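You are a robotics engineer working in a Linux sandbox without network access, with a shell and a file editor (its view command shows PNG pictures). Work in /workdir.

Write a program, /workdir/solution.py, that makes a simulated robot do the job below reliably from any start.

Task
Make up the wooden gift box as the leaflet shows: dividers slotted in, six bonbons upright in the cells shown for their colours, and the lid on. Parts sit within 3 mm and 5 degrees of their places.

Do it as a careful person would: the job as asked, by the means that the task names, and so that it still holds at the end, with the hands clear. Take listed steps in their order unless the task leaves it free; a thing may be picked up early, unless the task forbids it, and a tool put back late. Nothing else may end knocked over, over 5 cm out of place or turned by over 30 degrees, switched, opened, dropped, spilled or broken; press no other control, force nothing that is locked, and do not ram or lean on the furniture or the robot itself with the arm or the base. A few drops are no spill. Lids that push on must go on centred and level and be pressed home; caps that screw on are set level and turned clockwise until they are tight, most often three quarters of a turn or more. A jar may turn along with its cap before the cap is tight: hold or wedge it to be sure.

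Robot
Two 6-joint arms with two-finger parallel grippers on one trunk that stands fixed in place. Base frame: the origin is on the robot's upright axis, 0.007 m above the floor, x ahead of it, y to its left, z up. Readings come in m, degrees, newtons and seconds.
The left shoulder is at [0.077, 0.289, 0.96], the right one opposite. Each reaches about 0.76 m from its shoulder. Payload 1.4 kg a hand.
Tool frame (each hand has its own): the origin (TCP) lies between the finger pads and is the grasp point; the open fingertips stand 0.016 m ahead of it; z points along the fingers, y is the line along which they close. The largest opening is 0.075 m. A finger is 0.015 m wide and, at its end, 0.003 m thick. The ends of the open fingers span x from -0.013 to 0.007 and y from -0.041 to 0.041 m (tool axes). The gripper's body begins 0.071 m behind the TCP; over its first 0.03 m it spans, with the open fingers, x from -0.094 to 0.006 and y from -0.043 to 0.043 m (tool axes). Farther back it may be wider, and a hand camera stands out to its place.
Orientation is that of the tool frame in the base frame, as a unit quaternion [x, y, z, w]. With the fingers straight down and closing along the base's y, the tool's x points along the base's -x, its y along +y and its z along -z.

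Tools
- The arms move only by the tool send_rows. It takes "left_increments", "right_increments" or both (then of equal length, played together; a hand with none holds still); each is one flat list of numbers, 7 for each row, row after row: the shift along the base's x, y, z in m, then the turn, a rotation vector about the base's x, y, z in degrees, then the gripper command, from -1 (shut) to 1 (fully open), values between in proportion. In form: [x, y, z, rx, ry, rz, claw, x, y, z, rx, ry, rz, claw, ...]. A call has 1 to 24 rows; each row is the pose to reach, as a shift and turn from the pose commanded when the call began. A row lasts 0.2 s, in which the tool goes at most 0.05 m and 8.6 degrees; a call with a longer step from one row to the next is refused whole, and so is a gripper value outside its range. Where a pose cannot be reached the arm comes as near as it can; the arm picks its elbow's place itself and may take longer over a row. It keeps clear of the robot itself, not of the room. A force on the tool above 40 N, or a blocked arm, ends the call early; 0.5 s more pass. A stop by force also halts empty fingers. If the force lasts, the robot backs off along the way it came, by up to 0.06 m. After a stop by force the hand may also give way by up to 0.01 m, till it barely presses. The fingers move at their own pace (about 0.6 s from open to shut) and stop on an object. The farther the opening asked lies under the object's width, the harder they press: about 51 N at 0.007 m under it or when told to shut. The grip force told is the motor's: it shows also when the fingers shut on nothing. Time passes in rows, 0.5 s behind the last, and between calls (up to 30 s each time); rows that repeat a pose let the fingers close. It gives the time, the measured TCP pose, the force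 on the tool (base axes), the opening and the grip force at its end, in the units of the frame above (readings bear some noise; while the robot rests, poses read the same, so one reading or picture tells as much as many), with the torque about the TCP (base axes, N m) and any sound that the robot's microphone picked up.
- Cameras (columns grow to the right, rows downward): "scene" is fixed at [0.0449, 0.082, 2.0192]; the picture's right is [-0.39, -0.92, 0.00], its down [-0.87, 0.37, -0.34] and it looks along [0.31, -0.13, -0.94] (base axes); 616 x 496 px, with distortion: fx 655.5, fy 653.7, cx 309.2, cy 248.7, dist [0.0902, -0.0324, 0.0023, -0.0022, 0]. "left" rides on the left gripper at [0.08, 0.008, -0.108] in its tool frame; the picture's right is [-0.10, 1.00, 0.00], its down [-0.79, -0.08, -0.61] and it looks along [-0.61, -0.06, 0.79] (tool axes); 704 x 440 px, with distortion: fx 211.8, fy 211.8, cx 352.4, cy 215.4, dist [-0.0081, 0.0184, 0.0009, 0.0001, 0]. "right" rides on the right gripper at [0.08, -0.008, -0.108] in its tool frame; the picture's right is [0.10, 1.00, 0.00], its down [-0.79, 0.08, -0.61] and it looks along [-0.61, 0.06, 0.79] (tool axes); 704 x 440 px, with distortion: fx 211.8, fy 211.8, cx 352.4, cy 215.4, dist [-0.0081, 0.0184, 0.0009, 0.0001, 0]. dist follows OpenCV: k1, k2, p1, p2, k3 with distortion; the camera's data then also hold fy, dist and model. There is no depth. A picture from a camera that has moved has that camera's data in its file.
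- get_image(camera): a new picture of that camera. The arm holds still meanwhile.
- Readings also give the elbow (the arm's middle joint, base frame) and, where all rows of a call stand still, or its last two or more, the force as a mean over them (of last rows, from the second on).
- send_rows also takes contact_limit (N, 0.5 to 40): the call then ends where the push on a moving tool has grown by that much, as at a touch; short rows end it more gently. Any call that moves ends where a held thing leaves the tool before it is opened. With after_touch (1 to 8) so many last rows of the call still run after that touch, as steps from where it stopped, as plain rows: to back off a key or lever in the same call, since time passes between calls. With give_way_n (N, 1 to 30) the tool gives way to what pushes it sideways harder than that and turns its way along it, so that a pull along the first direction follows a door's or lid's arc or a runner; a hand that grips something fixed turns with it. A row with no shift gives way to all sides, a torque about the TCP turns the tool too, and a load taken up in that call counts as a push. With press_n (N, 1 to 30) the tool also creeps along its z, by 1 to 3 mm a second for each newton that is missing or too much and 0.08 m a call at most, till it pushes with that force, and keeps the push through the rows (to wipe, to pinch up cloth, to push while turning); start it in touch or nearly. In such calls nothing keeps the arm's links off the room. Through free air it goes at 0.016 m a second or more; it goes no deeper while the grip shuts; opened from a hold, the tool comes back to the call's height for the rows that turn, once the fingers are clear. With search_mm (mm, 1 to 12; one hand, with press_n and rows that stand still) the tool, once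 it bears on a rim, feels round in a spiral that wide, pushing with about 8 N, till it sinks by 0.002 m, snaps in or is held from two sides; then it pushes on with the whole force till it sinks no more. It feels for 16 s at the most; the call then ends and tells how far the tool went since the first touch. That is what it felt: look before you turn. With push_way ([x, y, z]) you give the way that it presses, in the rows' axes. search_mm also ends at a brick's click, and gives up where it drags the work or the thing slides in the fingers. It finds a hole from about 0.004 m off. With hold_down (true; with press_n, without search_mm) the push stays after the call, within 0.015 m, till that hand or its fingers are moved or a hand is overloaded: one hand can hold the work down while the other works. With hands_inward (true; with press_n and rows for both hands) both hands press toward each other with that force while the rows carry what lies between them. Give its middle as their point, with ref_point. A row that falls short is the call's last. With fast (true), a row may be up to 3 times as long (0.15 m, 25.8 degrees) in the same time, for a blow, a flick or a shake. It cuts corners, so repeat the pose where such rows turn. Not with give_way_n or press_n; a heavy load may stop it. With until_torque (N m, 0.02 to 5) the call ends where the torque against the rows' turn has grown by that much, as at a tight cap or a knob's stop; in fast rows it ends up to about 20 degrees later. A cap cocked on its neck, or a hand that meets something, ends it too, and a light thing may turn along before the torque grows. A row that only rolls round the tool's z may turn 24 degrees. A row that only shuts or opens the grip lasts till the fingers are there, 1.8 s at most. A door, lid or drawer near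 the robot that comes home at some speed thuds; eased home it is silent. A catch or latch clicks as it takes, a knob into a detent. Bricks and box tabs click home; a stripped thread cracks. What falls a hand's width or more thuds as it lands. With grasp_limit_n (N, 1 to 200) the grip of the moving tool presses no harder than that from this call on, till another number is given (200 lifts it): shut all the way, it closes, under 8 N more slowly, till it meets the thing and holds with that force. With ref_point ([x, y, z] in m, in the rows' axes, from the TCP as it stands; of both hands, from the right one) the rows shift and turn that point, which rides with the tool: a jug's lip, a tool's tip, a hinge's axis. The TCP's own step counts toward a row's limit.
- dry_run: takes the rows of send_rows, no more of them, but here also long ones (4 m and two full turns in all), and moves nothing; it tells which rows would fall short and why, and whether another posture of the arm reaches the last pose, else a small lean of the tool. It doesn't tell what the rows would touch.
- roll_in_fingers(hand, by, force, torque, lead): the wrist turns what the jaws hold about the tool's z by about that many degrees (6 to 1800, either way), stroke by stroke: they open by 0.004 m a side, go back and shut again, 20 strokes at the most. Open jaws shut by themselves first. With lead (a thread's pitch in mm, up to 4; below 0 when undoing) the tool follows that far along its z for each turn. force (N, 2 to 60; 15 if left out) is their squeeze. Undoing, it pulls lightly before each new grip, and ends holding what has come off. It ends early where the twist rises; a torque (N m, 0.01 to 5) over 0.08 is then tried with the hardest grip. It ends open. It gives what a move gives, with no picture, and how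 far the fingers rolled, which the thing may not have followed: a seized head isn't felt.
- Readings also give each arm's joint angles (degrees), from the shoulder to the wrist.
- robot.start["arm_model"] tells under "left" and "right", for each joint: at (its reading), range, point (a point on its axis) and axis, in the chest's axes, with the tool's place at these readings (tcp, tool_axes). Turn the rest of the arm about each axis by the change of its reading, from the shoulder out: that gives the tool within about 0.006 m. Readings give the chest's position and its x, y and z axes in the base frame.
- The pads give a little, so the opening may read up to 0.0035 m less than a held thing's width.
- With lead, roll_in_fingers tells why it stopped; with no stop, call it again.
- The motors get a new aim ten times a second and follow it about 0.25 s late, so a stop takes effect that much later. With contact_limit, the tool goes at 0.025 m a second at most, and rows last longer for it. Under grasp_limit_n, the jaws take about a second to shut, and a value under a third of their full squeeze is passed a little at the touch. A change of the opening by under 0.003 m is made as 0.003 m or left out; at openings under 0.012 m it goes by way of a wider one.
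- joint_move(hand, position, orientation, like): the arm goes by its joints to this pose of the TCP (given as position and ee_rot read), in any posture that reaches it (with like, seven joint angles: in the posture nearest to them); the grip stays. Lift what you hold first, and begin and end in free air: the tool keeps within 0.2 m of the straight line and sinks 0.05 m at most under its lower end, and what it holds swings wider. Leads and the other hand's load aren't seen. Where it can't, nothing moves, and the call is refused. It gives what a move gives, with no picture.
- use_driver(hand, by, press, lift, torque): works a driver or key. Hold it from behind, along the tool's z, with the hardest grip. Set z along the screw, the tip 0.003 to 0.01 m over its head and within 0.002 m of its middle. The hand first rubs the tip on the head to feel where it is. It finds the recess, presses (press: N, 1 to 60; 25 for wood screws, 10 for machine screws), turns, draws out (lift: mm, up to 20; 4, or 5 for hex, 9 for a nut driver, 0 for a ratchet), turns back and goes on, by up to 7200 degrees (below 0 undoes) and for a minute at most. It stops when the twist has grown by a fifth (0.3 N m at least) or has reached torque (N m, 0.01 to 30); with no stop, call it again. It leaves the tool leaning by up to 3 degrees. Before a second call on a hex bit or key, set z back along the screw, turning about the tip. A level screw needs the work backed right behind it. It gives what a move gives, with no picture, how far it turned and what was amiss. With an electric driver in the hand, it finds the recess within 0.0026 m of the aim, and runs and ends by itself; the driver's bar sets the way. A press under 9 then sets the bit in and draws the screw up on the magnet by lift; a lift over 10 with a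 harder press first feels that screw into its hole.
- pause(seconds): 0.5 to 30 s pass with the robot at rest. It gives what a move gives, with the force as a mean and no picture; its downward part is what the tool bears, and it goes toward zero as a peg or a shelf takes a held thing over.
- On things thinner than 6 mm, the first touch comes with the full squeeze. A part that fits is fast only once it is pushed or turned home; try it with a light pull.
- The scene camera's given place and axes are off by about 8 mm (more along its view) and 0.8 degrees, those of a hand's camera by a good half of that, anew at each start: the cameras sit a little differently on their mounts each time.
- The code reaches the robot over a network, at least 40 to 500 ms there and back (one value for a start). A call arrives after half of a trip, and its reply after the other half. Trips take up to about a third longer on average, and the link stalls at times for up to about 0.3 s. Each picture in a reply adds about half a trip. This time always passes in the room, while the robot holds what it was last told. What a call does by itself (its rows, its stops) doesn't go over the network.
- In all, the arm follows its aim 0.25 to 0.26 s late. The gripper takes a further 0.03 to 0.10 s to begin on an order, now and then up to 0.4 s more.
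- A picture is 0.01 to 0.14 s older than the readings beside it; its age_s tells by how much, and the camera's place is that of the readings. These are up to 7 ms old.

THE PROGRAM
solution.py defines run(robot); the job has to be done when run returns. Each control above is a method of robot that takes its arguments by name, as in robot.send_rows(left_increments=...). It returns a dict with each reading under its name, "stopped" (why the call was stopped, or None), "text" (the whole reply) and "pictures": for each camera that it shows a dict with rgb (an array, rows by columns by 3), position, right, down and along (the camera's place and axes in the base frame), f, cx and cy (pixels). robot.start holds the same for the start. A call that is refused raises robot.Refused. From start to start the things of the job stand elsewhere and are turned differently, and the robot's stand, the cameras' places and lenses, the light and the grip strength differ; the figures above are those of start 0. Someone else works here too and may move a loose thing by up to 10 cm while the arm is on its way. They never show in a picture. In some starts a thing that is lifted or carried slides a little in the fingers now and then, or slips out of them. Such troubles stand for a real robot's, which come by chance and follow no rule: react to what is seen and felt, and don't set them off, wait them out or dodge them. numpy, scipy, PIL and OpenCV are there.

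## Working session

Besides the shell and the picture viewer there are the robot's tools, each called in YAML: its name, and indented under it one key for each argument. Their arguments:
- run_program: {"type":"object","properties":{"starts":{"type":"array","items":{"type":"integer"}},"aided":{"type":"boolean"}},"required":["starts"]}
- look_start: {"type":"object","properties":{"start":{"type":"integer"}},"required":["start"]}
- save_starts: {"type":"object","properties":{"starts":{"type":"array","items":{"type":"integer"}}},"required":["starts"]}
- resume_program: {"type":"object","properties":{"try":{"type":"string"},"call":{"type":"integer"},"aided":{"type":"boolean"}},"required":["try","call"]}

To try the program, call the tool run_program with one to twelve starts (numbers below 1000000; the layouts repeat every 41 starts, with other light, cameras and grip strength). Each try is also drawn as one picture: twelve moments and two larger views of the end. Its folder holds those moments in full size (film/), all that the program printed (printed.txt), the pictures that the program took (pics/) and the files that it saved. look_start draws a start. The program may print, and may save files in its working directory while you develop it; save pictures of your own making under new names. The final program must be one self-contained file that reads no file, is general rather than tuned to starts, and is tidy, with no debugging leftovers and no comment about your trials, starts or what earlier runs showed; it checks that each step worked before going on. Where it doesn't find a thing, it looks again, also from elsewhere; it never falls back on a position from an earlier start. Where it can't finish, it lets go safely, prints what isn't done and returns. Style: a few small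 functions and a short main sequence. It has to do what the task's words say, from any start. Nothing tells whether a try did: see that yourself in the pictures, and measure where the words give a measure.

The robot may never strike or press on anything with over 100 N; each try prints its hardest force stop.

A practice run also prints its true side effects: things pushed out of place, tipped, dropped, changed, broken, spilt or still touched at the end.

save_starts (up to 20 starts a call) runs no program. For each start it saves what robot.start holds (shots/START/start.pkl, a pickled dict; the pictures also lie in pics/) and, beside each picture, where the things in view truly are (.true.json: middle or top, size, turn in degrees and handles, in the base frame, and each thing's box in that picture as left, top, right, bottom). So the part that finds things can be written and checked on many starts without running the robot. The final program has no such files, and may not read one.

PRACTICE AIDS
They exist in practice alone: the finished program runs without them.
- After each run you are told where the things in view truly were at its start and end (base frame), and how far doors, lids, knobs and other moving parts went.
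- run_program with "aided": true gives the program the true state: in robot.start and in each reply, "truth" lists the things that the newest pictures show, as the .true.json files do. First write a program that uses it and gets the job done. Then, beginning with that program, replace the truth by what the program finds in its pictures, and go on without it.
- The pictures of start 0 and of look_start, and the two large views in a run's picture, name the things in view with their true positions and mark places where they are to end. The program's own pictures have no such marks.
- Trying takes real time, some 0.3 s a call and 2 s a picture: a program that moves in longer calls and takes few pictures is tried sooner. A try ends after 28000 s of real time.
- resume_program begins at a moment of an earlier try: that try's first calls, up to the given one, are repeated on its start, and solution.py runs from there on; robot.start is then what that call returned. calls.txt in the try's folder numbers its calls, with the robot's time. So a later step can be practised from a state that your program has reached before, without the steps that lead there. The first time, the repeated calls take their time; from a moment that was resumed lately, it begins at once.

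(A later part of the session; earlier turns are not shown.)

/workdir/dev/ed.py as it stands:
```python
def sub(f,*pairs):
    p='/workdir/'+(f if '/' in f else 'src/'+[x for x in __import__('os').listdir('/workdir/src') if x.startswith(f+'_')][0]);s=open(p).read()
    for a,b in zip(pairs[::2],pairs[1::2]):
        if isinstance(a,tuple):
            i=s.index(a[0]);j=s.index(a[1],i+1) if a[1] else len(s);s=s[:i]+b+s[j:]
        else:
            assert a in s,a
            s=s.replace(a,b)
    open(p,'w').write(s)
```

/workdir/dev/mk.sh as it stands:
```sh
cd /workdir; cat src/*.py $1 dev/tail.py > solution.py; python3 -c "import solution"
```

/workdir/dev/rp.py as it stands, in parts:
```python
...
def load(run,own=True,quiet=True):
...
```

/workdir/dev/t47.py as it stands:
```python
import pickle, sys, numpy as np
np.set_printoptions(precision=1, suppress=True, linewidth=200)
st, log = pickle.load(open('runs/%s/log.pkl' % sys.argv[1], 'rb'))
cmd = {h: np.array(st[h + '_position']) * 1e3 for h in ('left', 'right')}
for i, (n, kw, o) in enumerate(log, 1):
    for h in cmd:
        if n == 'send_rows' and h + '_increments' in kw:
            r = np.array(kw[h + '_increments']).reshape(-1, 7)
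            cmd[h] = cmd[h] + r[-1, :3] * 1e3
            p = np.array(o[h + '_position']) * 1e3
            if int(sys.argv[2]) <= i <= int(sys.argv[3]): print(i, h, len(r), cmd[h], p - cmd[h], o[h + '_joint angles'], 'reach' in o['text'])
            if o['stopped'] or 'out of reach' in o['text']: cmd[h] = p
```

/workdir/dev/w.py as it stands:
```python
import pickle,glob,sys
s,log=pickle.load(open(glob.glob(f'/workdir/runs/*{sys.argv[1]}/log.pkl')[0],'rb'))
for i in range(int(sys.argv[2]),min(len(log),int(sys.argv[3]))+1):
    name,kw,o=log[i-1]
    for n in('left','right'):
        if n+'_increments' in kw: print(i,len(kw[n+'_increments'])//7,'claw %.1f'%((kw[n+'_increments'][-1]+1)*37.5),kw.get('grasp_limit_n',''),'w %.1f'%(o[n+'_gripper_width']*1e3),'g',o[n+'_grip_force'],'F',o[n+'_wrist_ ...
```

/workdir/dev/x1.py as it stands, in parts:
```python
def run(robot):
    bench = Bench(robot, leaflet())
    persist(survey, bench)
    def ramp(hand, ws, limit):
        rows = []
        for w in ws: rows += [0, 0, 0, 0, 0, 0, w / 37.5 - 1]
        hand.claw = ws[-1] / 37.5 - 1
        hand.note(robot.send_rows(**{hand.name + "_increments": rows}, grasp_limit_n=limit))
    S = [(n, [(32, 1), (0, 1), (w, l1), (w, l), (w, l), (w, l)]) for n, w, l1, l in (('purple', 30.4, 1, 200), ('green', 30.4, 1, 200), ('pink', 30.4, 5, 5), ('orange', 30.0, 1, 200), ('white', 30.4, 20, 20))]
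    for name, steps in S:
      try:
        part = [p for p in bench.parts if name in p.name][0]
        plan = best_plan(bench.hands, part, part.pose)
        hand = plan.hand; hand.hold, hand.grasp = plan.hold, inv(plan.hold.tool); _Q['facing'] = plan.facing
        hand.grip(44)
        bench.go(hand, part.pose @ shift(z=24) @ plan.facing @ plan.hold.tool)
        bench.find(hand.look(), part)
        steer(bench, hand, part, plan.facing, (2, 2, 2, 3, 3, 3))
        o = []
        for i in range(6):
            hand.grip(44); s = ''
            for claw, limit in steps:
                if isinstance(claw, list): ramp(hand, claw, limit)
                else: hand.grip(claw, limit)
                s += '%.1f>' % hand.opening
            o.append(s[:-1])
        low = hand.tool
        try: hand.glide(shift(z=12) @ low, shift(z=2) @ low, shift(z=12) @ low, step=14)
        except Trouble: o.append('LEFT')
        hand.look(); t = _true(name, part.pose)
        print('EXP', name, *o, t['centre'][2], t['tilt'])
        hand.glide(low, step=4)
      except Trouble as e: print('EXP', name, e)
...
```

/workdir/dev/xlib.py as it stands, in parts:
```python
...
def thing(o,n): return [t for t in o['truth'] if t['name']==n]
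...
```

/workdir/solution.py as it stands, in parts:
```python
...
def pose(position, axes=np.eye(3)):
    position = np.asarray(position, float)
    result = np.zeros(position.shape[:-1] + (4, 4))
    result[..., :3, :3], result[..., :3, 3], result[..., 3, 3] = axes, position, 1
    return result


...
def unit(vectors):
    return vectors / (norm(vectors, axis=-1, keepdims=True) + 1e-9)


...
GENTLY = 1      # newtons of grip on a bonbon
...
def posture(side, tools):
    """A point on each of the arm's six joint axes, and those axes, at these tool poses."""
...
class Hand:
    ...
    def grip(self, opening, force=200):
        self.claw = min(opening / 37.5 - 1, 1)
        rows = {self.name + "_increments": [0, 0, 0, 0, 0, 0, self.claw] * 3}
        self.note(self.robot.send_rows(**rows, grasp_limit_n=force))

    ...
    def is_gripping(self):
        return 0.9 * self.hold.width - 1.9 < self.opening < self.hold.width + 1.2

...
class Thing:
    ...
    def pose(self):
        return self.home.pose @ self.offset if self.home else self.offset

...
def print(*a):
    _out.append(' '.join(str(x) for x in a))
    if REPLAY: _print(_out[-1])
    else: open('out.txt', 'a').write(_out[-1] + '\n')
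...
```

```bash
cd /workdir && grep -h EXP runs/027*/out.txt; python3 dev/t47.py 025_start104 44 48;  python3 dev/t47.py 025_start104 72 78
```

```text
EXP purple 32.0>28.2>30.9>30.9>30.9>30.9 30.9>28.2>27.9>30.8>30.8>30.8 31.8>28.2>30.8>30.8>30.8>30.8 31.8>28.1>30.8>30.8>30.8>30.8 30.8>27.4>30.4>30.4>30.4>30.4 32.5>28.6>28.7>28.7>28.7>28.7 0.752 0
EXP green 31.6>28.1>30.8>30.8>30.8>30.8 31.8>28.2>30.8>30.8>30.8>30.8 31.6>28.1>30.8>30.8>30.8>30.8 31.6>28.2>30.8>30.8>30.8>30.8 31.6>28.2>30.8>30.8>30.8>30.8 31.6>28.2>30.8>30.8>30.8>30.8 0.752 0
EXP pink 30.8>27.5>30.4>30.4>30.4>30.4 31.5>28.1>30.9>30.9>30.9>30.9 32.0>26.2>30.6>30.6>30.6>30.6 31.6>26.2>30.3>30.3>30.3>30.3 32.1>26.0>29.9>29.9>29.9>29.9 32.0>25.8>30.8>30.8>30.8>30.8 0.752 0
EXP orange 31.8>28.2>30.8>31.3>31.3>31.3 32.1>28.6>28.6>28.6>28.6>28.6 32.5>28.7>28.7>28.7>28.7>28.7 31.6>28.1>28.4>28.4>28.4>28.4 32.5>28.6>28.6>28.6>28.6>28.6 30.6>27.4>30.4>30.4>30.4>30.4 0.752 0
EXP white 32.5>27.4>30.3>30.3>30.3>30.3 32.3>28.6>28.6>28.6>28.6>28.6 31.6>28.1>31.1>31.1>31.1>31.1 31.1>27.7>30.8>30.8>30.8>30.8 31.6>28.1>31.1>31.1>31.1>31.1 32.1>28.6>31.5>31.5>31.5>31.5 0.752 0
45 left 3 [464.6 -45.3 764.7] [-1.6  1.1 -2.7] [39.4, 66.3, 0.0, 51.2, 50.5, 74.9, -50.6] False
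46 left 10 [463.6 -45.1 807. ] [ 0.3  0.1 -2.4] [39.3, 64.0, 0.0, 46.1, 58.0, 74.9, -50.6] False
47 left 24 [470.9 -23.4 811. ] [-3.5  1.8 -2.3] [37.7, 77.1, 0.0, 18.9, 77.0, 95.9, 30.8] False
48 left 24 [476.6  -3.6 811.2] [ -4.5 -20.3   2.9] [37.4, 77.8, 0.0, 16.2, 77.9, 95.9, 33.6] True
73 left 3 [474.1 -74.8 765.8] [-1.7  2.8  0.7] [44.5, 70.0, 0.0, 43.7, 49.3, 107.8, 40.3] False
74 left 10 [475.2 -75.2 813.5] [-3.   2.5 -5.8] [44.5, 70.3, 0.0, 33.5, 60.2, 107.8, 40.7] False
75 left 15 [399.9 135.9 889.9] [  71.2 -208.1  -60.5] [44.6, 74.0, 0.0, 21.0, 69.8, 107.8, 41.0] True
76 left 14 [386.7 171.2 897.3] [  85.4 -244.4  -64.3] [44.6, 74.8, 0.0, 18.7, 71.0, 107.8, 41.1] True
77 left 14 [387.2 170.7 897.3] [  85.2 -244.   -64.3] [44.6, 75.4, 0.0, 17.4, 71.6, 107.8, 41.0] True
78 left 14 [387.4 170.7 897.3] [  84.8 -244.1  -63.2] [44.6, 75.6, 0.0, 16.8, 72.0, 107.8, 41.0] True
```

```bash
cd /workdir && python3 - <<'EOF'
s = open('dev/x1.py').read()
a, b = s.index('    S = ['), s.index('    for name, steps')
s = s[:a] + '''    S = [(n, [(p, 200) for p in pre] + [(0, 1), (30.4, 1), (30.4, 200)]) for n, pre in (('purple', [31.3]), ('green', [35, 31.3]), ('pink', [31.7]), ('orange', [35, 30.9]), ('white', [30.9]))]
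''' + s[b:]
s = s.replace("s += '%.1f>' % hand.opening", "s += '' if claw == 35 or (claw, limit) == (30.4, 1) else '%.1f/%.0f>' % (hand.opening, REC.last[hand.name + '_grip_force']) if claw == 0 else '%.1f>' % hand.opening")
open('dev/x1.py', 'w').write(s)
EOF
sh dev/mk.sh dev/x1.py
```

```text
(no output)
```

run_program:
  starts: [86,62,57]
  aided: true

```text
start 86: the program ran to its end; ended at 363 s after 234 calls; force stops 0; side effects: none; picture: runs/028_start86/film.png
truly, at the start (base frame, m): wooden gift box middle [0.562, -0.027, 0.755], turned 174.0 degrees; long divider middle [0.451, 0.264, 0.756], turned 6.0 degrees; short divider middle [0.455, 0.224, 0.756], turned 6.0 degrees; short divider middle [0.459, 0.184, 0.756], turned 6.0 degrees; brown bonbon middle [0.35, -0.123, 0.752], turned 86.0 degrees; purple bonbon middle [0.407, -0.127, 0.752], turned 86.0 degrees; green bonbon middle [0.403, -0.185, 0.752], turned 86.0 degrees; orange bonbon middle [0.465, -0.131, 0.752], turned 86.0 degrees; pink bonbon middle [0.461, -0.189, 0.752], turned 86.0 degrees; white bonbon middle [0.519, -0.193, 0.752], turned 86.0 degrees; gift box lid middle [0.61, 0.178, 0.749], turned -120.0 degrees; yellow bonbon middle [0.345, -0.181, 0.752], turned 86.0 degrees; bonbon dish middle [0.434, -0.158, 0.739], turned -94.0 degrees; slat rack middle [0.455, 0.224, 0.744], turned -84.0 degrees; blue bonbon middle [0.523, -0.136, 0.752], turned 86.0 degrees
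truly, at the end (base frame, m): wooden gift box middle [0.562, -0.027, 0.755], turned 174.0 degrees; long divider middle [0.451, 0.264, 0.756], turned 6.0 degrees; short divider middle [0.455, 0.224, 0.756], turned 6.0 degrees; short divider middle [0.459, 0.184, 0.756], turned 6.0 degrees; brown bonbon middle [0.35, -0.123, 0.752], turned 86.0 degrees; purple bonbon middle [0.408, -0.128, 0.752], turned 86.0 degrees; green bonbon middle [0.404, -0.185, 0.752], turned 86.0 degrees; orange bonbon middle [0.465, -0.131, 0.752], turned 86.0 degrees; pink bonbon middle [0.461, -0.189, 0.752], turned 86.0 degrees; white bonbon middle [0.519, -0.194, 0.752], turned 86.0 degrees; gift box lid middle [0.61, 0.178, 0.749], turned -120.0 degrees; blue bonbon middle [0.523, -0.136, 0.752], turned 86.0 degrees; bonbon dish middle [0.434, -0.158, 0.739], turned -94.0 degrees; yellow bonbon middle [0.345, -0.181, 0.752], turned 86.0 degrees; slat rack middle [0.455, 0.224, 0.744], turned -84.0 degrees; gift box leaflet middle [0.836, 0.017, 0.868], turned -104.0 degrees
/4>30.4 30.4>27.4/5>30.3 31.3>27.9/3>30.9 30.9>27.5/4>30.6 30.6>27.4/5>30.4 0.752 0
END calls 234 pics 25 t 362.9 cpu 12

start 62: the program ran to its end; ended at 461 s after 238 calls; force stops 0; side effects: none; picture: runs/028_start62/film.png
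truly, at the start (base frame, m): wooden gift box middle [0.373, 0.094, 0.769], turned 37.0 degrees; long divider middle [0.317, 0.327, 0.77], turned 3.0 degrees; short divider middle [0.319, 0.287, 0.77], turned 3.0 degrees; short divider middle [0.322, 0.247, 0.77], turned 3.0 degrees; brown bonbon middle [0.235, -0.054, 0.766], turned 90.0 degrees; purple bonbon middle [0.293, -0.055, 0.766], turned 90.0 degrees; green bonbon middle [0.292, -0.113, 0.766], turned 90.0 degrees; orange bonbon middle [0.351, -0.055, 0.766], turned 90.0 degrees; pink bonbon middle [0.35, -0.113, 0.766], turned 90.0 degrees; white bonbon middle [0.408, -0.113, 0.766], turned 90.0 degrees; gift box lid middle [0.5, 0.276, 0.764], turned -90.0 degrees; yellow bonbon middle [0.234, -0.112, 0.766], turned 90.0 degrees; slat rack middle [0.319, 0.287, 0.758], turned -87.0 degrees; bonbon dish middle [0.322, -0.084, 0.753], turned -90.0 degrees; blue bonbon middle [0.409, -0.055, 0.766], turned 90.0 degrees; gift box leaflet middle [0.696, 0.055, 0.882], turned -83.0 degrees
truly, at the end (base frame, m): wooden gift box middle [0.373, 0.094, 0.769], turned 37.0 degrees; long divider middle [0.317, 0.327, 0.77], turned 3.0 degrees; short divider middle [0.319, 0.287, 0.77], turned 3.0 degrees; short divider middle [0.322, 0.247, 0.77], turned 3.0 degrees; brown bonbon middle [0.235, -0.054, 0.766], turned 90.0 degrees; purple bonbon middle [0.292, -0.053, 0.766], turned 90.0 degrees; green bonbon middle [0.295, -0.113, 0.766], turned 92.0 degrees; orange bonbon middle [0.351, -0.055, 0.766], turned 90.0 degrees; pink bonbon middle [0.35, -0.114, 0.766], turned 90.0 degrees; white bonbon middle [0.408, -0.114, 0.766], turned 90.0 degrees; gift box lid middle [0.5, 0.276, 0.764], turned -90.0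 degrees; blue bonbon middle [0.409, -0.055, 0.766], turned 90.0 degrees; bonbon dish middle [0.322, -0.084, 0.753], turned -90.0 degrees; yellow bonbon middle [0.234, -0.112, 0.766], turned 90.0 degrees; slat rack middle [0.319, 0.287, 0.758], turned -87.0 degrees; gift box leaflet middle [0.696, 0.055, 0.882], turned -83.0 degrees
/5>30.3 30.3>26.6/6>30.7 30.7>27.4/3>30.3 30.3>27.4/4>30.3 31.1>28.5/1>28.5 0.775 0
END calls 238 pics 25 t 460.6 cpu 12

start 57: the program ran to its end; ended at 442 s after 244 calls; force stops 0; side effects: none; picture: runs/028_start57/film.png
truly, at the start (base frame, m): wooden gift box middle [0.322, 0.149, 0.758], turned -138.0 degrees; long divider middle [0.229, 0.348, 0.759], turned 16.0 degrees; short divider middle [0.239, 0.309, 0.759], turned 16.0 degrees; short divider middle [0.25, 0.271, 0.759], turned 16.0 degrees; brown bonbon middle [0.311, -0.008, 0.754], turned 98.0 degrees; purple bonbon middle [0.368, 0.0, 0.754], turned 98.0 degrees; green bonbon middle [0.376, -0.057, 0.754], turned 98.0 degrees; orange bonbon middle [0.426, 0.008, 0.754], turned 98.0 degrees; pink bonbon middle [0.433, -0.05, 0.754], turned 98.0 degrees; white bonbon middle [0.491, -0.042, 0.754], turned 98.0 degrees; gift box lid middle [0.485, 0.333, 0.752], turned -104.0 degrees; slat rack middle [0.239, 0.309, 0.747], turned -74.0 degrees; blue bonbon middle [0.483, 0.015, 0.754], turned 98.0 degrees; yellow bonbon middle [0.318, -0.065, 0.754], turned 98.0 degrees; bonbon dish middle [0.401, -0.025, 0.742], turned -82.0 degrees; gift box leaflet middle [0.704, 0.177, 0.87], turned -86.0 degrees
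truly, at the end (base frame, m): wooden gift box middle [0.322, 0.149, 0.758], turned -138.0 degrees; long divider middle [0.229, 0.348, 0.759], turned 16.0 degrees; short divider middle [0.239, 0.309, 0.759], turned 16.0 degrees; short divider middle [0.25, 0.271, 0.759], turned 16.0 degrees; brown bonbon middle [0.311, -0.008, 0.754], turned 98.0 degrees; purple bonbon middle [0.368, -0.001, 0.754], turned 97.0 degrees; green bonbon middle [0.377, -0.057, 0.754], turned 98.0 degrees; orange bonbon middle [0.426, 0.008, 0.754], turned 98.0 degrees; pink bonbon middle [0.433, -0.05, 0.754], turned 98.0 degrees; white bonbon middle [0.491, -0.042, 0.754], turned 98.0 degrees; gift box lid middle [0.485, 0.333, 0.752], turned -104.0 degrees; blue bonbon middle [0.483, 0.015, 0.754], turned 98.0 degrees; bonbon dish middle [0.401, -0.025, 0.742], turned -82.0 degrees; yellow bonbon middle [0.318, -0.065, 0.754], turned 98.0 degrees; slat rack middle [0.239, 0.309, 0.747], turned -74.0 degrees; gift box leaflet middle [0.704, 0.177, 0.87], turned -86.0 degrees
/5>30.4 30.4>27.4/6>30.4 30.4>26.6/5>30.7 30.7>27.3/4>30.3 31.3>26.6/6>30.4 0.754 0
END calls 244 pics 25 t 441.8 cpu 12
```

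```bash
cd /workdir && grep -h EXP runs/028*/out.txt
```

```text
EXP purple 31.0>27.8/4>30.7 31.6>28.2/3>28.6 31.6>28.1/3>28.6 31.6>28.2/3>28.6 31.6>28.2/3>28.6 31.6>28.2/3>30.7 0.754 0
EXP green 31.0>27.8/5>30.7 30.7>28.3/3>28.6 31.6>28.2/4>28.8 30.7>27.8/5>30.7 31.6>28.2/3>28.8 30.7>27.8/5>30.7 0.754 0
EXP pink 31.6>28.2/2>28.8 31.8>28.3/3>28.6 31.6>28.2/4>28.8 31.8>28.3/3>28.6 31.6>28.2/3>28.8 31.8>28.3/2>28.6 0.762 0
EXP orange 30.7>27.8/5>30.7 30.7>27.6/5>30.6 30.6>27.4/5>30.4 30.4>27.4/5>30.4 30.4>26.1/5>30.1 31.2>27.4/1>30.4 0.754 0
EXP white 30.6>27.6/6>30.6 30.6>27.4/5>30.4 30.4>27.4/6>30.4 30.4>26.6/5>30.7 30.7>27.3/4>30.3 31.3>26.6/6>30.4 0.754 0
EXP purple 31.1>27.8/4>30.7 30.7>28.1/3>28.5 31.4>28.9/1>28.9 30.7>28.1/3>31.1 31.1>27.8/4>30.7 31.8>28.1/3>28.9 0.774 0
EXP green 31.8>28.9/1>28.9 31.1>28.1/2>28.5 31.4>28.1/2>28.9 31.8>28.9/1>28.9 31.1>28.1/2>28.5 31.4>28.1/2>31.4 0.766 0
EXP pink 31.8>28.5/2>28.9 31.8>28.1/3>28.9 31.8>28.1/3>28.9 31.8>28.1/2>28.9 31.8>28.1/2>31.4 31.4>28.1/2>28.9 0.775 0
EXP orange 30.7>27.8/5>30.7 30.7>28.1/3>28.9 30.7>28.1/3>28.9 30.7>27.8/5>30.7 30.7>27.8/5>30.7 30.7>27.4/5>30.3 0.766 0
EXP white 30.3>27.4/5>30.3 30.3>27.4/5>30.3 30.3>26.6/6>30.7 30.7>27.4/3>30.3 30.3>27.4/4>30.3 31.1>28.5/1>28.5 0.775 0
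EXP purple 30.9>27.7/4>30.8 31.6>28.2/3>30.8 31.8>28.2/2>28.7 31.6>28.2/2>30.8 30.8>28.2/2>30.8 30.8>27.5/4>30.6 0.752 0
EXP green 31.6>28.1/3>30.8 31.8>28.9/1>28.9 30.9>27.5/4>30.6 31.6>28.1/2>30.8 31.6>28.2/2>30.8 31.8>28.2/2>30.8 0.752 0
EXP pink 31.8>28.2/2>30.8 31.8>28.2/2>30.8 31.6>28.2/2>30.8 31.6>28.2/3>30.8 31.6>28.2/2>30.8 31.6>28.2/2>30.8 0.752 0
EXP orange 30.8>27.5/4>30.4 30.4>28.1/3>30.9 30.9>27.7/4>30.8 30.8>27.5/4>30.4 30.4>27.4/4>30.4 31.5>27.9/4>30.9 0.752 0
EXP white 30.9>27.5/4>30.6 30.6>27.4/4>30.4 30.4>27.4/5>30.3 31.3>27.9/3>30.9 30.9>27.5/4>30.6 30.6>27.4/5>30.4 0.752 0
```

```bash
cd /workdir/dev && cat > e5.py <<'EOF'
from ed import sub
sub('d', 'self.grip(self.hold.width + 3.5, GENTLY)', 'self.grip(self.hold.width + 3.3)',
 'GENTLY = 1 ', 'REACH = 508     # from the shoulder to the wrist\'s first joint\nGENTLY = 1 ',
 '[510 - norm', '[REACH - norm',
 'def skewing(', '''def within_reach(side, tools):
    """These tool poses, drawn in toward the shoulder where the arm is too short for them."""
    (_, shoulder, _, cuff, _, _), _ = posture(side, tools)
    excess = np.maximum(norm(cuff - shoulder, axis=-1, keepdims=True) - REACH - 1, 0)
    return pose(excess * unit((shoulder - cuff) * [1, 1, 0])) @ tools


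def skewing(''',
 '''        for some in np.array_split(pose(-self.sag) @ aims, (len(aims) + 23) // 24):
''', '''        aims = within_reach(self.side, pose(-self.sag) @ aims)
        for some in np.array_split(aims, (len(aims) + 23) // 24):
''')
sub('g', 'else 2 if thing.round else 8', 'else 2.5 if thing.round else 8',
 ('def release', 'def let_go'), '''def release(hand, opening):
    """Open the fingers this wide, and see that they have come off the thing."""
    hand.grip(opening, GENTLY if hand.held.round else 200)
    for extra in (0, 0.4, 0.8, 2):
        hand.grip(opening + extra)
        if not hand.is_gripping():
            break
    hand.held = None


''',
 '''    release(hand, hand.hold.width + 2)
    if not comes_free''', '''    release(hand, hand.hold.width + 2.5)
    if not comes_free''',
 '''                release(hand, hand.hold.width + 2)''', '''                release(hand, hand.hold.width + 2.5)''')
EOF
python3 e5.py; cd ..; sh dev/mk.sh; python3 - <<'EOF'
import pickle, numpy as np
from solution import *
st, log = pickle.load(open('runs/025_start104/log.pkl', 'rb'))
for i in (46, 47, 48, 74, 75, 76, 77, 78, 79):
    o = log[i - 1][2]; T = pose(np.array(o['left_position']) * 1e3, Rotation.from_quat(o['left_ee_rot']).as_matrix())
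    p, _ = posture(1, T); import builtins; builtins.print(i, round(norm(p[3] - p[1]), 1), o['left_joint angles'][3])
EOF
dev/b 025 | grep -E "start(62|90)" | cut -c230-700
```

```text
46 495.6 46.1
47 515.2 18.9
48 516.1 16.2
74 508.6 33.5
75 514.6 21.0
76 516.0 18.7
77 515.9 17.4
78 515.8 16.8
79 516.1 15.7
0/0.5; gr308 1.4/2.1; br310 1.6/1.9; pi314 1.9/2.1; or319 0.4/0.1; wh324 0.9/0.6; pu326 0.6/1.1; li354 1.1/1.0
30 0.3/0.9; sh333 0.6/1.1; gr335 2.7/2.3; gr362 1.2/1.6; br367 2.2/1.9; pi370 1.1/0.6; or375 1.4/0.8; wh380 0.9/0.8; pu382 0.8/0.2; lo386 0.3/1.4; sh388 0.3/1.2; sh391 0.9/1.7; gr393 1.2/1.6; br398 2.2/1.9; pi401 1.1/0.6; or406 1.5/0.8; wh411 0.9/0.8; pu413 0.7/0.2; li438 0.3/1.0
```

```bash
cd /workdir && sed -i 's/^REACH = 508/REACH = 510/; s/- REACH - 1, 0)/- REACH - 2, 0)/' src/d_arm.py && sh dev/mk.sh
```

```text
(no output)
```

run_program:
  starts: [77,83,100,104,111,112,119]
  aided: true

```text
start 77: the program ran to its end; ended at 389 s after 180 calls; force stops 0; side effects: bonbon matcha broken; picture: runs/029_start77/film.png
truly, at the start (base frame, m): wooden gift box middle [0.414, 0.019, 0.756], turned -95.0 degrees; long divider middle [0.494, 0.287, 0.757], turned 29.0 degrees; short divider middle [0.514, 0.252, 0.757], turned 29.0 degrees; short divider middle [0.533, 0.218, 0.757], turned 29.0 degrees; brown bonbon middle [0.493, -0.136, 0.752], turned 96.0 degrees; purple bonbon middle [0.551, -0.13, 0.752], turned 96.0 degrees; green bonbon middle [0.556, -0.188, 0.752], turned 96.0 degrees; orange bonbon middle [0.608, -0.125, 0.752], turned 96.0 degrees; pink bonbon middle [0.614, -0.182, 0.752], turned 96.0 degrees; white bonbon middle [0.672, -0.177, 0.752], turned 96.0 degrees; gift box lid middle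 [0.597, 0.019, 0.75], turned -99.0 degrees; slat rack middle [0.514, 0.252, 0.745], turned -61.0 degrees; yellow bonbon middle [0.498, -0.193, 0.752], turned 96.0 degrees
truly, at the end (base frame, m): wooden gift box middle [0.406, 0.025, 0.756], turned -95.0 degrees; long divider middle [0.406, 0.025, 0.75], turned -95.0 degrees; short divider middle [0.404, 0.003, 0.75], turned -4.0 degrees; short divider middle [0.408, 0.047, 0.75], turned -4.0 degrees; brown bonbon middle [0.493, -0.136, 0.752], turned 96.0 degrees; purple bonbon middle [0.551, -0.13, 0.752], turned 96.0 degrees; green bonbon middle [0.388, 0.073, 0.753], turned -176.0 degrees; orange bonbon middle [0.608, -0.125, 0.752], turned 96.0 degrees; pink bonbon middle [0.614, -0.182, 0.752], turned 96.0 degrees; white bonbon middle [0.672, -0.177, 0.752], turned 96.0 degrees; gift box lid middle [0.597, 0.019, 0.75], turned -99.0 degrees; slat rack middle [0.513, 0.253, 0.745], turned -60.0 degrees; yellow bonbon middle [0.498, -0.193, 0.752], turned 96.0 degrees
 bonbon, brown bonbon, pink bonbon, orange bonbon, white bonbon, purple bonbon, lid
END calls 180 pics 67 t 389.1 cpu 14

start 83: the program ran to its end; ended at 795 s after 366 calls; force stops 0; side effects: none; picture: runs/029_start83/film.png
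truly, at the start (base frame, m): wooden gift box middle [0.577, -0.031, 0.757], turned 49.0 degrees; long divider middle [0.397, 0.133, 0.758], turned -5.0 degrees; short divider middle [0.394, 0.093, 0.758], turned -5.0 degrees; short divider middle [0.391, 0.053, 0.758], turned -5.0 degrees; brown bonbon middle [0.399, -0.257, 0.753], turned 92.0 degrees; purple bonbon middle [0.457, -0.255, 0.753], turned 92.0 degrees; green bonbon middle [0.458, -0.313, 0.753], turned 92.0 degrees; orange bonbon middle [0.515, -0.254, 0.753], turned 92.0 degrees; pink bonbon middle [0.516, -0.312, 0.753], turned 92.0 degrees; white bonbon middle [0.574, -0.31, 0.753], turned 92.0 degrees; gift box lid middle [0.607, 0.164, 0.751], turned -2.0 degrees; yellow bonbon middle [0.4, -0.315, 0.753], turned 92.0 degrees; bonbon dish middle [0.486, -0.284, 0.741], turned -88.0 degrees; blue bonbon middle [0.572, -0.252, 0.753], turned 92.0 degrees; slat rack middle [0.394, 0.093, 0.746], turned -95.0 degrees
truly, at the end (base frame, m): wooden gift box middle [0.464, -0.059, 0.757], turned 5.0 degrees; gift box lid middle [0.464, -0.06, 0.785], turned 5.0 degrees; yellow bonbon middle [0.4, -0.315, 0.753], turned 92.0 degrees; bonbon dish middle [0.486, -0.284, 0.741], turned -88.0 degrees; blue bonbon middle [0.572, -0.252, 0.753], turned 92.0 degrees; slat rack middle [0.394, 0.094, 0.746], turned -94.0 degrees
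END calls 366 pics 123 t 794.7 cpu 24

start 100: the program ran to its end; ended at 694 s after 333 calls; force stops 0; side effects: none; picture: runs/029_start100/film.png
truly, at the start (base frame, m): wooden gift box middle [0.614, 0.002, 0.769], turned 139.0 degrees; long divider middle [0.415, 0.164, 0.77], turned -22.0 degrees; short divider middle [0.4, 0.127, 0.77], turned -22.0 degrees; short divider middle [0.385, 0.09, 0.77], turned -22.0 degrees; brown bonbon middle [0.44, -0.156, 0.765], turned 92.0 degrees; purple bonbon middle [0.498, -0.155, 0.765], turned 92.0 degrees; green bonbon middle [0.499, -0.213, 0.765], turned 92.0 degrees; orange bonbon middle [0.556, -0.153, 0.765], turned 92.0 degrees; pink bonbon middle [0.557, -0.211, 0.765], turned 92.0 degrees; white bonbon middle [0.615, -0.209, 0.765], turned 92.0 degrees; gift box lid middle [0.564, 0.214, 0.763], turned 71.0 degrees; yellow bonbon middle [0.441, -0.214, 0.765], turned 92.0 degrees; slat rack middle [0.4, 0.127, 0.758], turned -112.0 degrees
truly, at the end (base frame, m): wooden gift box middle [0.448, -0.016, 0.769], turned -165.0 degrees; gift box lid middle [0.447, -0.016, 0.796], turned 15.0 degrees; yellow bonbon middle [0.441, -0.214, 0.765], turned 92.0 degrees; slat rack middle [0.4, 0.127, 0.758], turned -112.0 degrees; bonbon dish middle [0.528, -0.183, 0.753], turned -88.0 degrees; price rail middle [0.638, 0.6, 0.775], turned 6.0 degrees; blue bonbon middle [0.614, -0.151, 0.765], turned 92.0 degrees; cross brace middle [0.633, 0.646, 0.78], turned 6.0 degrees
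Trying again: the box is not where it was
END calls 333 pics 107 t 693.7 cpu 20

start 104: the program ran to its end; ended at 522 s after 204 calls; force stops 0; side effects: none; picture: runs/029_start104/film.png
truly, at the start (base frame, m): wooden gift box middle [0.462, -0.053, 0.755], turned 89.0 degrees; long divider middle [0.427, 0.164, 0.756], turned 0.0 degrees; short divider middle [0.428, 0.124, 0.756], turned 0.0 degrees; short divider middle [0.428, 0.084, 0.756], turned 0.0 degrees; brown bonbon middle [0.409, -0.187, 0.752], turned 86.0 degrees; purple bonbon middle [0.466, -0.191, 0.752], turned 86.0 degrees; green bonbon middle [0.463, -0.249, 0.752], turned 86.0 degrees; orange bonbon middle [0.524, -0.195, 0.752], turned 86.0 degrees; pink bonbon middle [0.521, -0.253, 0.752], turned 86.0 degrees; white bonbon middle [0.578, -0.256, 0.752], turned 86.0 degrees; gift box lid middle [0.647, 0.104, 0.75], turned -109.0 degrees; yellow bonbon middle [0.405, -0.245, 0.752], turned 86.0 degrees; slat rack middle [0.428, 0.124, 0.744], turned -90.0 degrees; bonbon dish middle [0.493, -0.222, 0.739], turned -94.0 degrees
truly, at the end (base frame, m): wooden gift box middle [0.458, -0.046, 0.755], turned 90.0 degrees; long divider middle [0.458, -0.046, 0.749], turned -90.0 degrees; short divider middle [0.458, -0.068, 0.749], turned 0.0 degrees; short divider middle [0.458, -0.024, 0.749], turned 0.0 degrees; brown bonbon middle [0.436, -0.047, 0.753], turned 174.0 degrees; purple bonbon middle [0.466, -0.191, 0.752], turned 86.0 degrees; green bonbon middle [0.436, -0.001, 0.753], turned 173.0 degrees; orange bonbon middle [0.524, -0.195, 0.752], turned 86.0 degrees; pink bonbon middle [0.462, -0.135, 0.749], turned -117.0 degrees; white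 bonbon middle [0.578, -0.256, 0.752], turned 86.0 degrees; gift box lid middle [0.647, 0.104, 0.75], turned -109.0 degrees; yellow bonbon middle [0.405, -0.245, 0.752], turned 86.0 degrees; bonbon dish middle [0.493, -0.222, 0.739], turned -94.0 degrees; slat rack middle [0.427, 0.124, 0.744], turned -90.0 degrees; blue bonbon middle [0.582, -0.199, 0.752], turned 86.0 degrees
be seen. Not in place: pink bonbon, orange bonbon, white bonbon, purple bonbon, lid
END calls 204 pics 68 t 521.7 cpu 18

start 111: the program ran to its end; ended at 872 s after 397 calls; force stops 0; side effects: none; picture: runs/029_start111/film.png
truly, at the start (base frame, m): wooden gift box middle [0.46, 0.113, 0.761], turned 129.0 degrees; long divider middle [0.488, 0.343, 0.762], turned 16.0 degrees; short divider middle [0.499, 0.305, 0.762], turned 16.0 degrees; short divider middle [0.51, 0.267, 0.762], turned 16.0 degrees; brown bonbon middle [0.454, -0.083, 0.758], turned 92.0 degrees; purple bonbon middle [0.512, -0.081, 0.758], turned 92.0 degrees; green bonbon middle [0.513, -0.139, 0.758], turned 92.0 degrees; orange bonbon middle [0.569, -0.079, 0.758], turned 92.0 degrees; pink bonbon middle [0.571, -0.137, 0.758], turned 92.0 degrees; white bonbon middle [0.629, -0.135, 0.758], turned 92.0 degrees; gift box lid middle [0.639, 0.259, 0.756], turned -93.0 degrees; slat rack middle [0.499, 0.305, 0.75], turned -74.0 degrees; yellow bonbon middle [0.455, -0.141, 0.758], turned 92.0 degrees
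truly, at the end (base frame, m): wooden gift box middle [0.407, 0.11, 0.761], turned 93.0 degrees; gift box lid middle [0.408, 0.11, 0.789], turned -87.0 degrees; slat rack middle [0.499, 0.307, 0.75], turned -74.0 degrees; yellow bonbon middle [0.455, -0.141, 0.758], turned 92.0 degrees; bonbon dish middle [0.541, -0.109, 0.745], turned -88.0 degrees
END calls 397 pics 128 t 872.3 cpu 22

start 112: the program ran to its end; ended at 868 s after 369 calls; force stops 0; side effects: none; picture: runs/029_start112/film.png
truly, at the start (base frame, m): wooden gift box middle [0.393, 0.025, 0.756], turned 18.0 degrees; long divider middle [0.289, 0.291, 0.757], turned -6.0 degrees; short divider middle [0.285, 0.252, 0.757], turned -6.0 degrees; short divider middle [0.281, 0.212, 0.757], turned -6.0 degrees; brown bonbon middle [0.273, -0.135, 0.752], turned 91.0 degrees; purple bonbon middle [0.331, -0.133, 0.752], turned 91.0 degrees; green bonbon middle [0.332, -0.191, 0.752], turned 91.0 degrees; orange bonbon middle [0.389, -0.132, 0.752], turned 91.0 degrees; pink bonbon middle [0.39, -0.19, 0.752], turned 91.0 degrees; white bonbon middle [0.448, -0.189, 0.752], turned 91.0 degrees; gift box lid middle [0.46, 0.282, 0.75], turned -121.0 degrees; bonbon dish middle [0.361, -0.162, 0.74], turned -89.0 degrees; yellow bonbon middle [0.274, -0.193, 0.752], turned 91.0 degrees; blue bonbon middle [0.447, -0.131, 0.752], turned 91.0 degrees; slat rack middle [0.285, 0.252, 0.745], turned -96.0 degrees; gift box leaflet middle [0.681, 0.057, 0.869], turned -90.0 degrees
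truly, at the end (base frame, m): wooden gift box middle [0.381, 0.027, 0.756], turned 19.0 degrees; gift box lid middle [0.38, 0.026, 0.784], turned -161.0 degrees; slat rack middle [0.285, 0.252, 0.745], turned -95.0 degrees; yellow bonbon middle [0.274, -0.193, 0.752], turned 91.0 degrees; bonbon dish middle [0.361, -0.162, 0.74], turned -89.0 degrees; blue bonbon middle [0.447, -0.131, 0.752], turned 91.0 degrees; price rail middle [0.569, 0.623, 0.762], turned 2.0 degrees; cross brace middle [0.568, 0.669, 0.768], turned 2.0 degrees; header sign middle [0.566, 0.715, 0.781], turned 2.0 degrees; board rack middle [0.566, 0.715, 0.748], turned -88.0 degrees
Trying again: the purple bonbon is not where it was
END calls 369 pics 119 t 867.6 cpu 26

start 119: the program ran to its end; ended at 876 s after 377 calls; force stops 0; side effects: none; picture: runs/029_start119/film.png
truly, at the start (base frame, m): wooden gift box middle [0.409, -0.071, 0.768], turned -41.0 degrees; long divider middle [0.53, 0.154, 0.769], turned 0.0 degrees; short divider middle [0.53, 0.114, 0.769], turned 0.0 degrees; short divider middle [0.531, 0.074, 0.769], turned 0.0 degrees; brown bonbon middle [0.36, -0.238, 0.765], turned 85.0 degrees; purple bonbon middle [0.418, -0.243, 0.765], turned 85.0 degrees; green bonbon middle [0.412, -0.301, 0.765], turned 85.0 degrees; orange bonbon middle [0.476, -0.249, 0.765], turned 85.0 degrees; pink bonbon middle [0.47, -0.306, 0.765], turned 85.0 degrees; white bonbon middle [0.528, -0.312, 0.765], turned 85.0 degrees; gift box lid middle [0.61, -0.077, 0.763], turned 67.0 degrees; yellow bonbon middle [0.355, -0.296, 0.765], turned 85.0 degrees; bonbon dish middle [0.444, -0.275, 0.752], turned -95.0 degrees; blue bonbon middle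 [0.533, -0.254, 0.765], turned 85.0 degrees; slat rack middle [0.53, 0.114, 0.757], turned -90.0 degrees
truly, at the end (base frame, m): wooden gift box middle [0.384, 0.122, 0.768], turned -86.0 degrees; long divider middle [0.384, 0.122, 0.762], turned -86.0 degrees; short divider middle [0.386, 0.1, 0.762], turned 5.0 degrees; short divider middle [0.382, 0.144, 0.762], turned 5.0 degrees; brown bonbon middle [0.361, 0.122, 0.766], turned -180.0 degrees; purple bonbon middle [0.409, 0.08, 0.766], turned -179.0 degrees; green bonbon middle [0.36, 0.165, 0.766], turned 178.0 degrees; orange bonbon middle [0.403, 0.168, 0.766], turned -179.0 degrees; pink bonbon middle [0.365, 0.075, 0.766], turned -180.0 degrees; white bonbon middle [0.406, 0.123, 0.766], turned -179.0 degrees; gift box lid middle [0.384, 0.122, 0.796], turned 94.0 degrees; yellow bonbon middle [0.355, -0.296, 0.765], turned 85.0 degrees; bonbon dish middle [0.444, -0.275, 0.752], turned -95.0 degrees; blue bonbon middle [0.533, -0.254, 0.765], turned 85.0 degrees; slat rack middle [0.531, 0.113, 0.757], turned -90.0 degrees
END calls 377 pics 117 t 875.7 cpu 19
```

```bash
cd /workdir && dev/b 029 | cut -c1-700
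```

```text
029_start100 CARRY box [619 -4 138] [460 -20 14]; !box is not where it was#27; CARRY box [575 13 137] [460 -20 14]; lo70 0.0/0.0; sh97 0.3/0.4; sh124 0.3/0.6; gr148 0.9/0.9; br171 0.9/1.4; pi196 0.9/0.7; or225 1.6/2.1; wh251 0.5/0.7; pu278 0.7/0.9; lo283 0.0/0.0; sh285 0.0/0.8; sh289 0.3/0.6; gr294 0.9/0.8; br296 0.5/0.7; pi298 1.0/0.7; or301 1.7/2.1; wh303 0.5/0.7; pu305 0.1/0.9; li330 0.3/1.0
029_start104 lo53 0.0/0.0; sh82 0.0/0.4; sh110 0.0/0.2; gr139 1.1/0.8; br163 0.9/0.4; !right hand was stopped: stopped in row 5 (#179; Stopping, as the pink bonbon is nowhere to be seen. Not in p
029_start111 CARRY box [457 110 129] [410 100 89]; lo66 0.0/0.0; sh93 0.6/1.3; sh120 0.3/1.3; gr154 4.3/4.4; gr182 1.4/1.5; br214 0.7/1.7; pi242 1.0/0.7; or275 1.9/2.5; wh309 0.3/0.6; pu337 1.8/2.1; lo341 0.0/1.0; sh343 0.0/0.8; sh346 0.3/0.3; gr348 2.1/1.4; br352 1.4/1.9; pi356 0.5/0.5; or361 1.9/2.5; wh363 0.3/0.6; pu368 1.5/2.1; li395 0.2/1.0
029_start112 lo48 0.0/0.0; sh75 0.3/0.4; sh100 0.3/0.6; gr128 1.7/1.2; br156 1.6/1.7; pi179 1.0/0.9; or203 0.1/0.3; wh231 0.7/1.4; !purple is not where it was#235; pu263 1.5/1.0; lo267 0.3/0.0; sh269 0.6/0.2; sh272 0.6/0.2; gr277 1.1/1.5; br282 2.5/2.9; br308 1.3/2.4; pi310 0.6/0.7; or313 0.4/0.7; wh315 0.6/0.7; pu317 1.5/1.8; lo321 0.3/0.9; sh323 0.6/1.0; sh326 0.6/1.0; gr331 1.4/1.5; br335 1.2/2.4; pi337 0.6/0.7; or340 0.3/0.7; wh342 0.6/0.7; pu344 1.4/1.8; li367 0.9/1.4
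029_start119 CARRY box [419 -69 138] [390 110 89]; lo74 0.3/0.0; sh105 0.3/1.0; sh134 0.3/0.8; gr162 2.0/2.4; br190 2.4/2.0; br216 0.8/1.4; pi240 0.2/0.8; or267 0.6/0.7; wh298 0.4/0.8; pu323 0.8/0.9; lo327 0.0/0.0; sh329 0.6/0.5; sh332 0.3/0.5; gr334 2.2/1.5; br336 1.9/1.6; pi340 1.6/1.7; or345 0.6/1.2; wh347 0.4/0.6; pu352 0.9/0.9; li374 0.9/0.0
029_start77 lo56 0.0/0.0; !box is not where it was#70; sh99 0.3/0.7; sh126 0.3/1.4; gr157 inf/1.8; Stopping, as the green bonbon is nowhere to be seen. Not in 
029_start83 CARRY box [569 -49 46] [460 -60 0]; lo68 0.0/1.0; sh98 0.0/0.5; sh124 0.0/0.8; gr153 0.7/0.6; br186 1.3/1.9; pi208 0.8/0.2; or236 3.2/3.2; or266 0.7/0.5; wh289 0.9/0.4; pu313 0.6/1.3; lo315 0.0/0.0; sh317 0.3/0.9; sh320 0.6/0.1; gr322 2.3/2.7; br326 0.7/1.1; pi328 2.0/2.2; or331 0.8/0.5; wh333 0.9/1.4; pu336 0.8/1.3; li363 1.3/1.0
```

```bash
cd /workdir && python3 dev/w.py 029_start77 132 157; dev/s 029_start77 126 157 | cut -c1-130;  python3 dev/w.py 029_start104 172 182; python3 - <<'EOF'
import pickle
st, log = pickle.load(open('runs/029_start104/log.pkl', 'rb'))
print(log[178][2]['text'][-300:])
for i in range(176, 204):
    for t in log[i][2].get('truth', []):
        if 'pink' in t['name'] and log[i][0] == 'get_image': print(i + 1, t['centre'], t['tilt'], t['yaw']); break
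EOF
RAW=1 V='(1,(0,0,704,440),2)' python3 dev/rp.py 029_start104 184 186; cp tmp/a.png tmp/b.png; RAW=1 V='(2,(264,110,440,270),4)' python3 dev/rp.py 029_start77 135 142 150 157; python3 -c "
import cv2,numpy as np
cv2.imwrite('tmp/a.png',np.vstack([cv2.imread('tmp/b.png'),cv2.imread('tmp/a.png')]))"
```

```text
132 3 claw 44.4  w 44.1 g 0.1 F [3.3, 0.7, -1.4] z 784.0
133 15 claw 44.4  w 44.1 g 0.0 F [-0.1, 0.4, 0.3] z 764.2
135 11 claw 44.4  w 44.1 g 0.0 F [-1.8, -0.8, 0.7] z 762.6
137 3 claw 31.7 200 w 31.9 g 0.0 F [0.3, 0.1, 0.1] z 762.0
138 3 claw 0.0 1 w 23.9 g 17.1 F [4.0, 0.6, 2.6] z 762.0
139 7 claw 0.0  w 23.7 g 5.5 F [-2.4, -1.5, 0.7] z 774.6
140 15 claw 0.0  w 23.7 g 5.6 F [-0.3, 0.2, -0.3] z 804.2
141 14 claw 0.0  w 23.7 g 5.9 F [-3.2, -1.2, 1.0] z 809.3
143 20 claw 0.0  w 23.7 g 6.0 F [-2.6, -2.5, 0.6] z 781.1
145 13 claw 0.0  w 23.7 g 5.6 F [0.6, 0.1, 0.0] z 786.0
147 11 claw 0.0  w 23.7 g 5.6 F [1.4, 2.2, -0.9] z 785.7
149 14 claw 0.0  w 23.7 g 5.6 F [-0.7, -0.2, 1.0] z 766.7
151 3 claw 30.9 1 w 30.7 g 0.1 F [0.4, 0.2, 0.3] z 766.0
152 3 claw 30.9 200 w 30.7 g 0.1 F [0.1, -0.3, 0.2] z 766.0
153 10 claw 30.9  w 30.7 g 0.0 F [1.0, 0.4, -0.9] z 805.8
155 23 claw 30.9  w 30.7 g 0.1 F [0.8, 1.3, -0.9] z 809.8
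156 22 claw 30.9  w 30.7 g 0.0 F [2.6, 1.4, -0.3] z 808.4
 #126 box [-7.4 5.5 53.4 -28.2 3.4 163.5] q 1.00 F [-1 1 1] z 3.2
 SEAT #126 short divider 0.3 [0.0 0.0 0.0 -0.0 0.0 0.2] T[1.0 1.0 0.] 0 0.00
 PICK #126 green bonbon right at [569.7 -184.7 735.8] tilt 20 yaw -2 to yaw 86
 #131 green bonbon [2.4 -3.8 20.9 -0.0 0.0 -0.1] q 1.00 F [1 0 1] z 8.6
 #134 green bonbon [-5.0 -1.4 2.9 -0.1 0.3 0.1] q 0.97 F [0 0 0] z 6.9
 #136 green bonbon [-0.4 0.8 -0.1 -0.2 0.3 -0.1] q 0.93 F [-2 -1 1] z 8.2
 #142 [-5.0 11.9 48.7 -1.2 0.4 0.2] T[-2.2 11.4 45.5] 2 q 0.99 0.75 slid [-1.7 1.7 0.2] F1 w23.7
 #144 [-0.7 -1.6 18.1 3.5 0.2 -0.6] T[2.0 -2.3 14.5] 4 q 1.00 0.62 slid [-1.7 1.7 0.2] F1 w23.7
 #146 [0.5 -1.3 23.0 3.9 0.0 -0.9] T[3.0 -2.2 19.5] 4 q 1.00 0.75 slid [-1.7 1.7 0.2] F0 w23.7
 #148 [-1.2 1.4 22.5 3.6 0.1 -0.8] T[0.8 0.6 19.5] 4 q 1.00 0.56 slid [-1.7 1.7 0.2] F-1 w23.7
 #150 [0.4 1.0 4.0 3.8 0.0 -0.5] T[2.8 -0.2 0.5] 4 q 1.00 0.00 slid [-1.7 1.7 0.2] F1 w23.7
 #157 box [5.6 1.8 48.0 25.0 7.0 -147.9] q 0.99 F [3 1 0] z 4.8
 SEAT #157 green bonbon inf [1.8 -0.4] T[1.8 -0.3 -0.5] 0 0.50
Stopping, as the green bonbon is nowhere to be seen.0 Not in place: green bonbon, brown bonbon, pink bonbon, orange bonbon, w
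END calls 180 pics 67 t 389.1 cpu 14
173 10 claw 44.4  w 44.9 g 0.0 F [-2.5, -0.8, -0.3] z 761.8
175 3 claw 31.7 200 w 32.0 g 0.1 F [-1.2, 0.2, 0.5] z 761.7
176 3 claw 0.0 1 w 28.9 g 0.9 F [-0.5, -0.8, -0.3] z 761.8
177 7 claw 0.0  w 28.9 g 0.8 F [0.5, -0.2, -1.9] z 775.2
178 15 claw 0.0  w 28.9 g 1.4 F [-2.1, 0.2, -1.7] z 808.9
179 14 claw 0.0  w 18.7 g 0.0 F [-1.8, -0.9, -0.5] z 811.8
180 3 claw 0.0 1 w 0.0 g 40.7 F [0.4, 0.5, 0.4] z 811.5
181 14 claw 0.0  w 0.0 g 40.4 F [2.5, 0.4, -0.1] z 877.5
182 14 claw 0.0  w 0.0 g 41.1 F [1.9, 0.3, 0.0] z 937.9
: [0.2301, -0.233, 1.1681]
right joints allow a turn about the tool's z of: [170.0, -70.0]
chest position: [-0.0002, 0.0001, 0.9599]
chest axes: [[1.0, 0.0, 0.0], [0.0, 1.0, 0.0], [0.0, 0.0, 1.0]]
stopped in row 5 (right hand): the held thing left the tool; the commanded pose is now the measured one
183 [0.462, -0.135, 0.749] 146 -117.0
185 [0.462, -0.135, 0.749] 146 -117.0
187 [0.462, -0.135, 0.749] 146 -117.0
189 [0.462, -0.135, 0.749] 146 -117.0
191 [0.462, -0.135, 0.749] 146 -117.0
194 [0.462, -0.135, 0.749] 146 -117.0
196 [0.462, -0.135, 0.749] 146 -117.0
198 [0.462, -0.135, 0.749] 146 -117.0
200 [0.462, -0.135, 0.749] 146 -117.0
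202 [0.462, -0.135, 0.749] 146 -117.0
```

View /workdir/tmp/a.png

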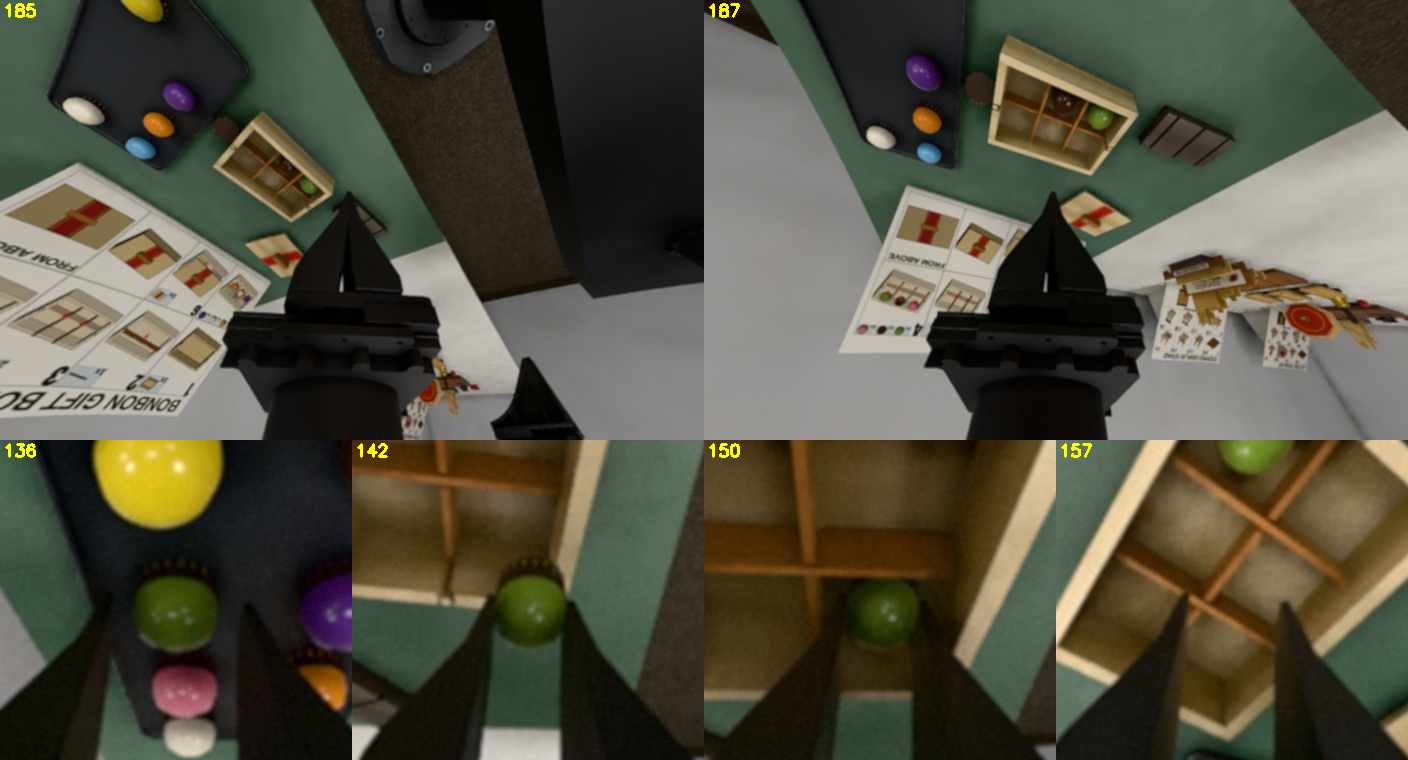

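```bash
cd /workdir && python3 - <<'EOF'
s = open('dev/x1.py').read()
a, b = s.index('    S = ['), s.index('    for name, steps')
s = s[:a] + '''    S = [(n, [(p, 200), (c, l), (31, l)]) for n, p, c, l in (('purple', 31, 27.4, 6), ('green', 31, 27.4, 6), ('pink', 31, 27.7, 6), ('orange', 30.7, 27.5, 6), ('brown', 31, 27.7, 200))]
''' + s[b:]
s = s.replace("if claw == 0 else", "if claw < 29 else").replace('range(6)', 'range(12)')
open('dev/x1.py', 'w').write(s)
EOF
sh dev/mk.sh dev/x1.py
```

```text
(no output)
```

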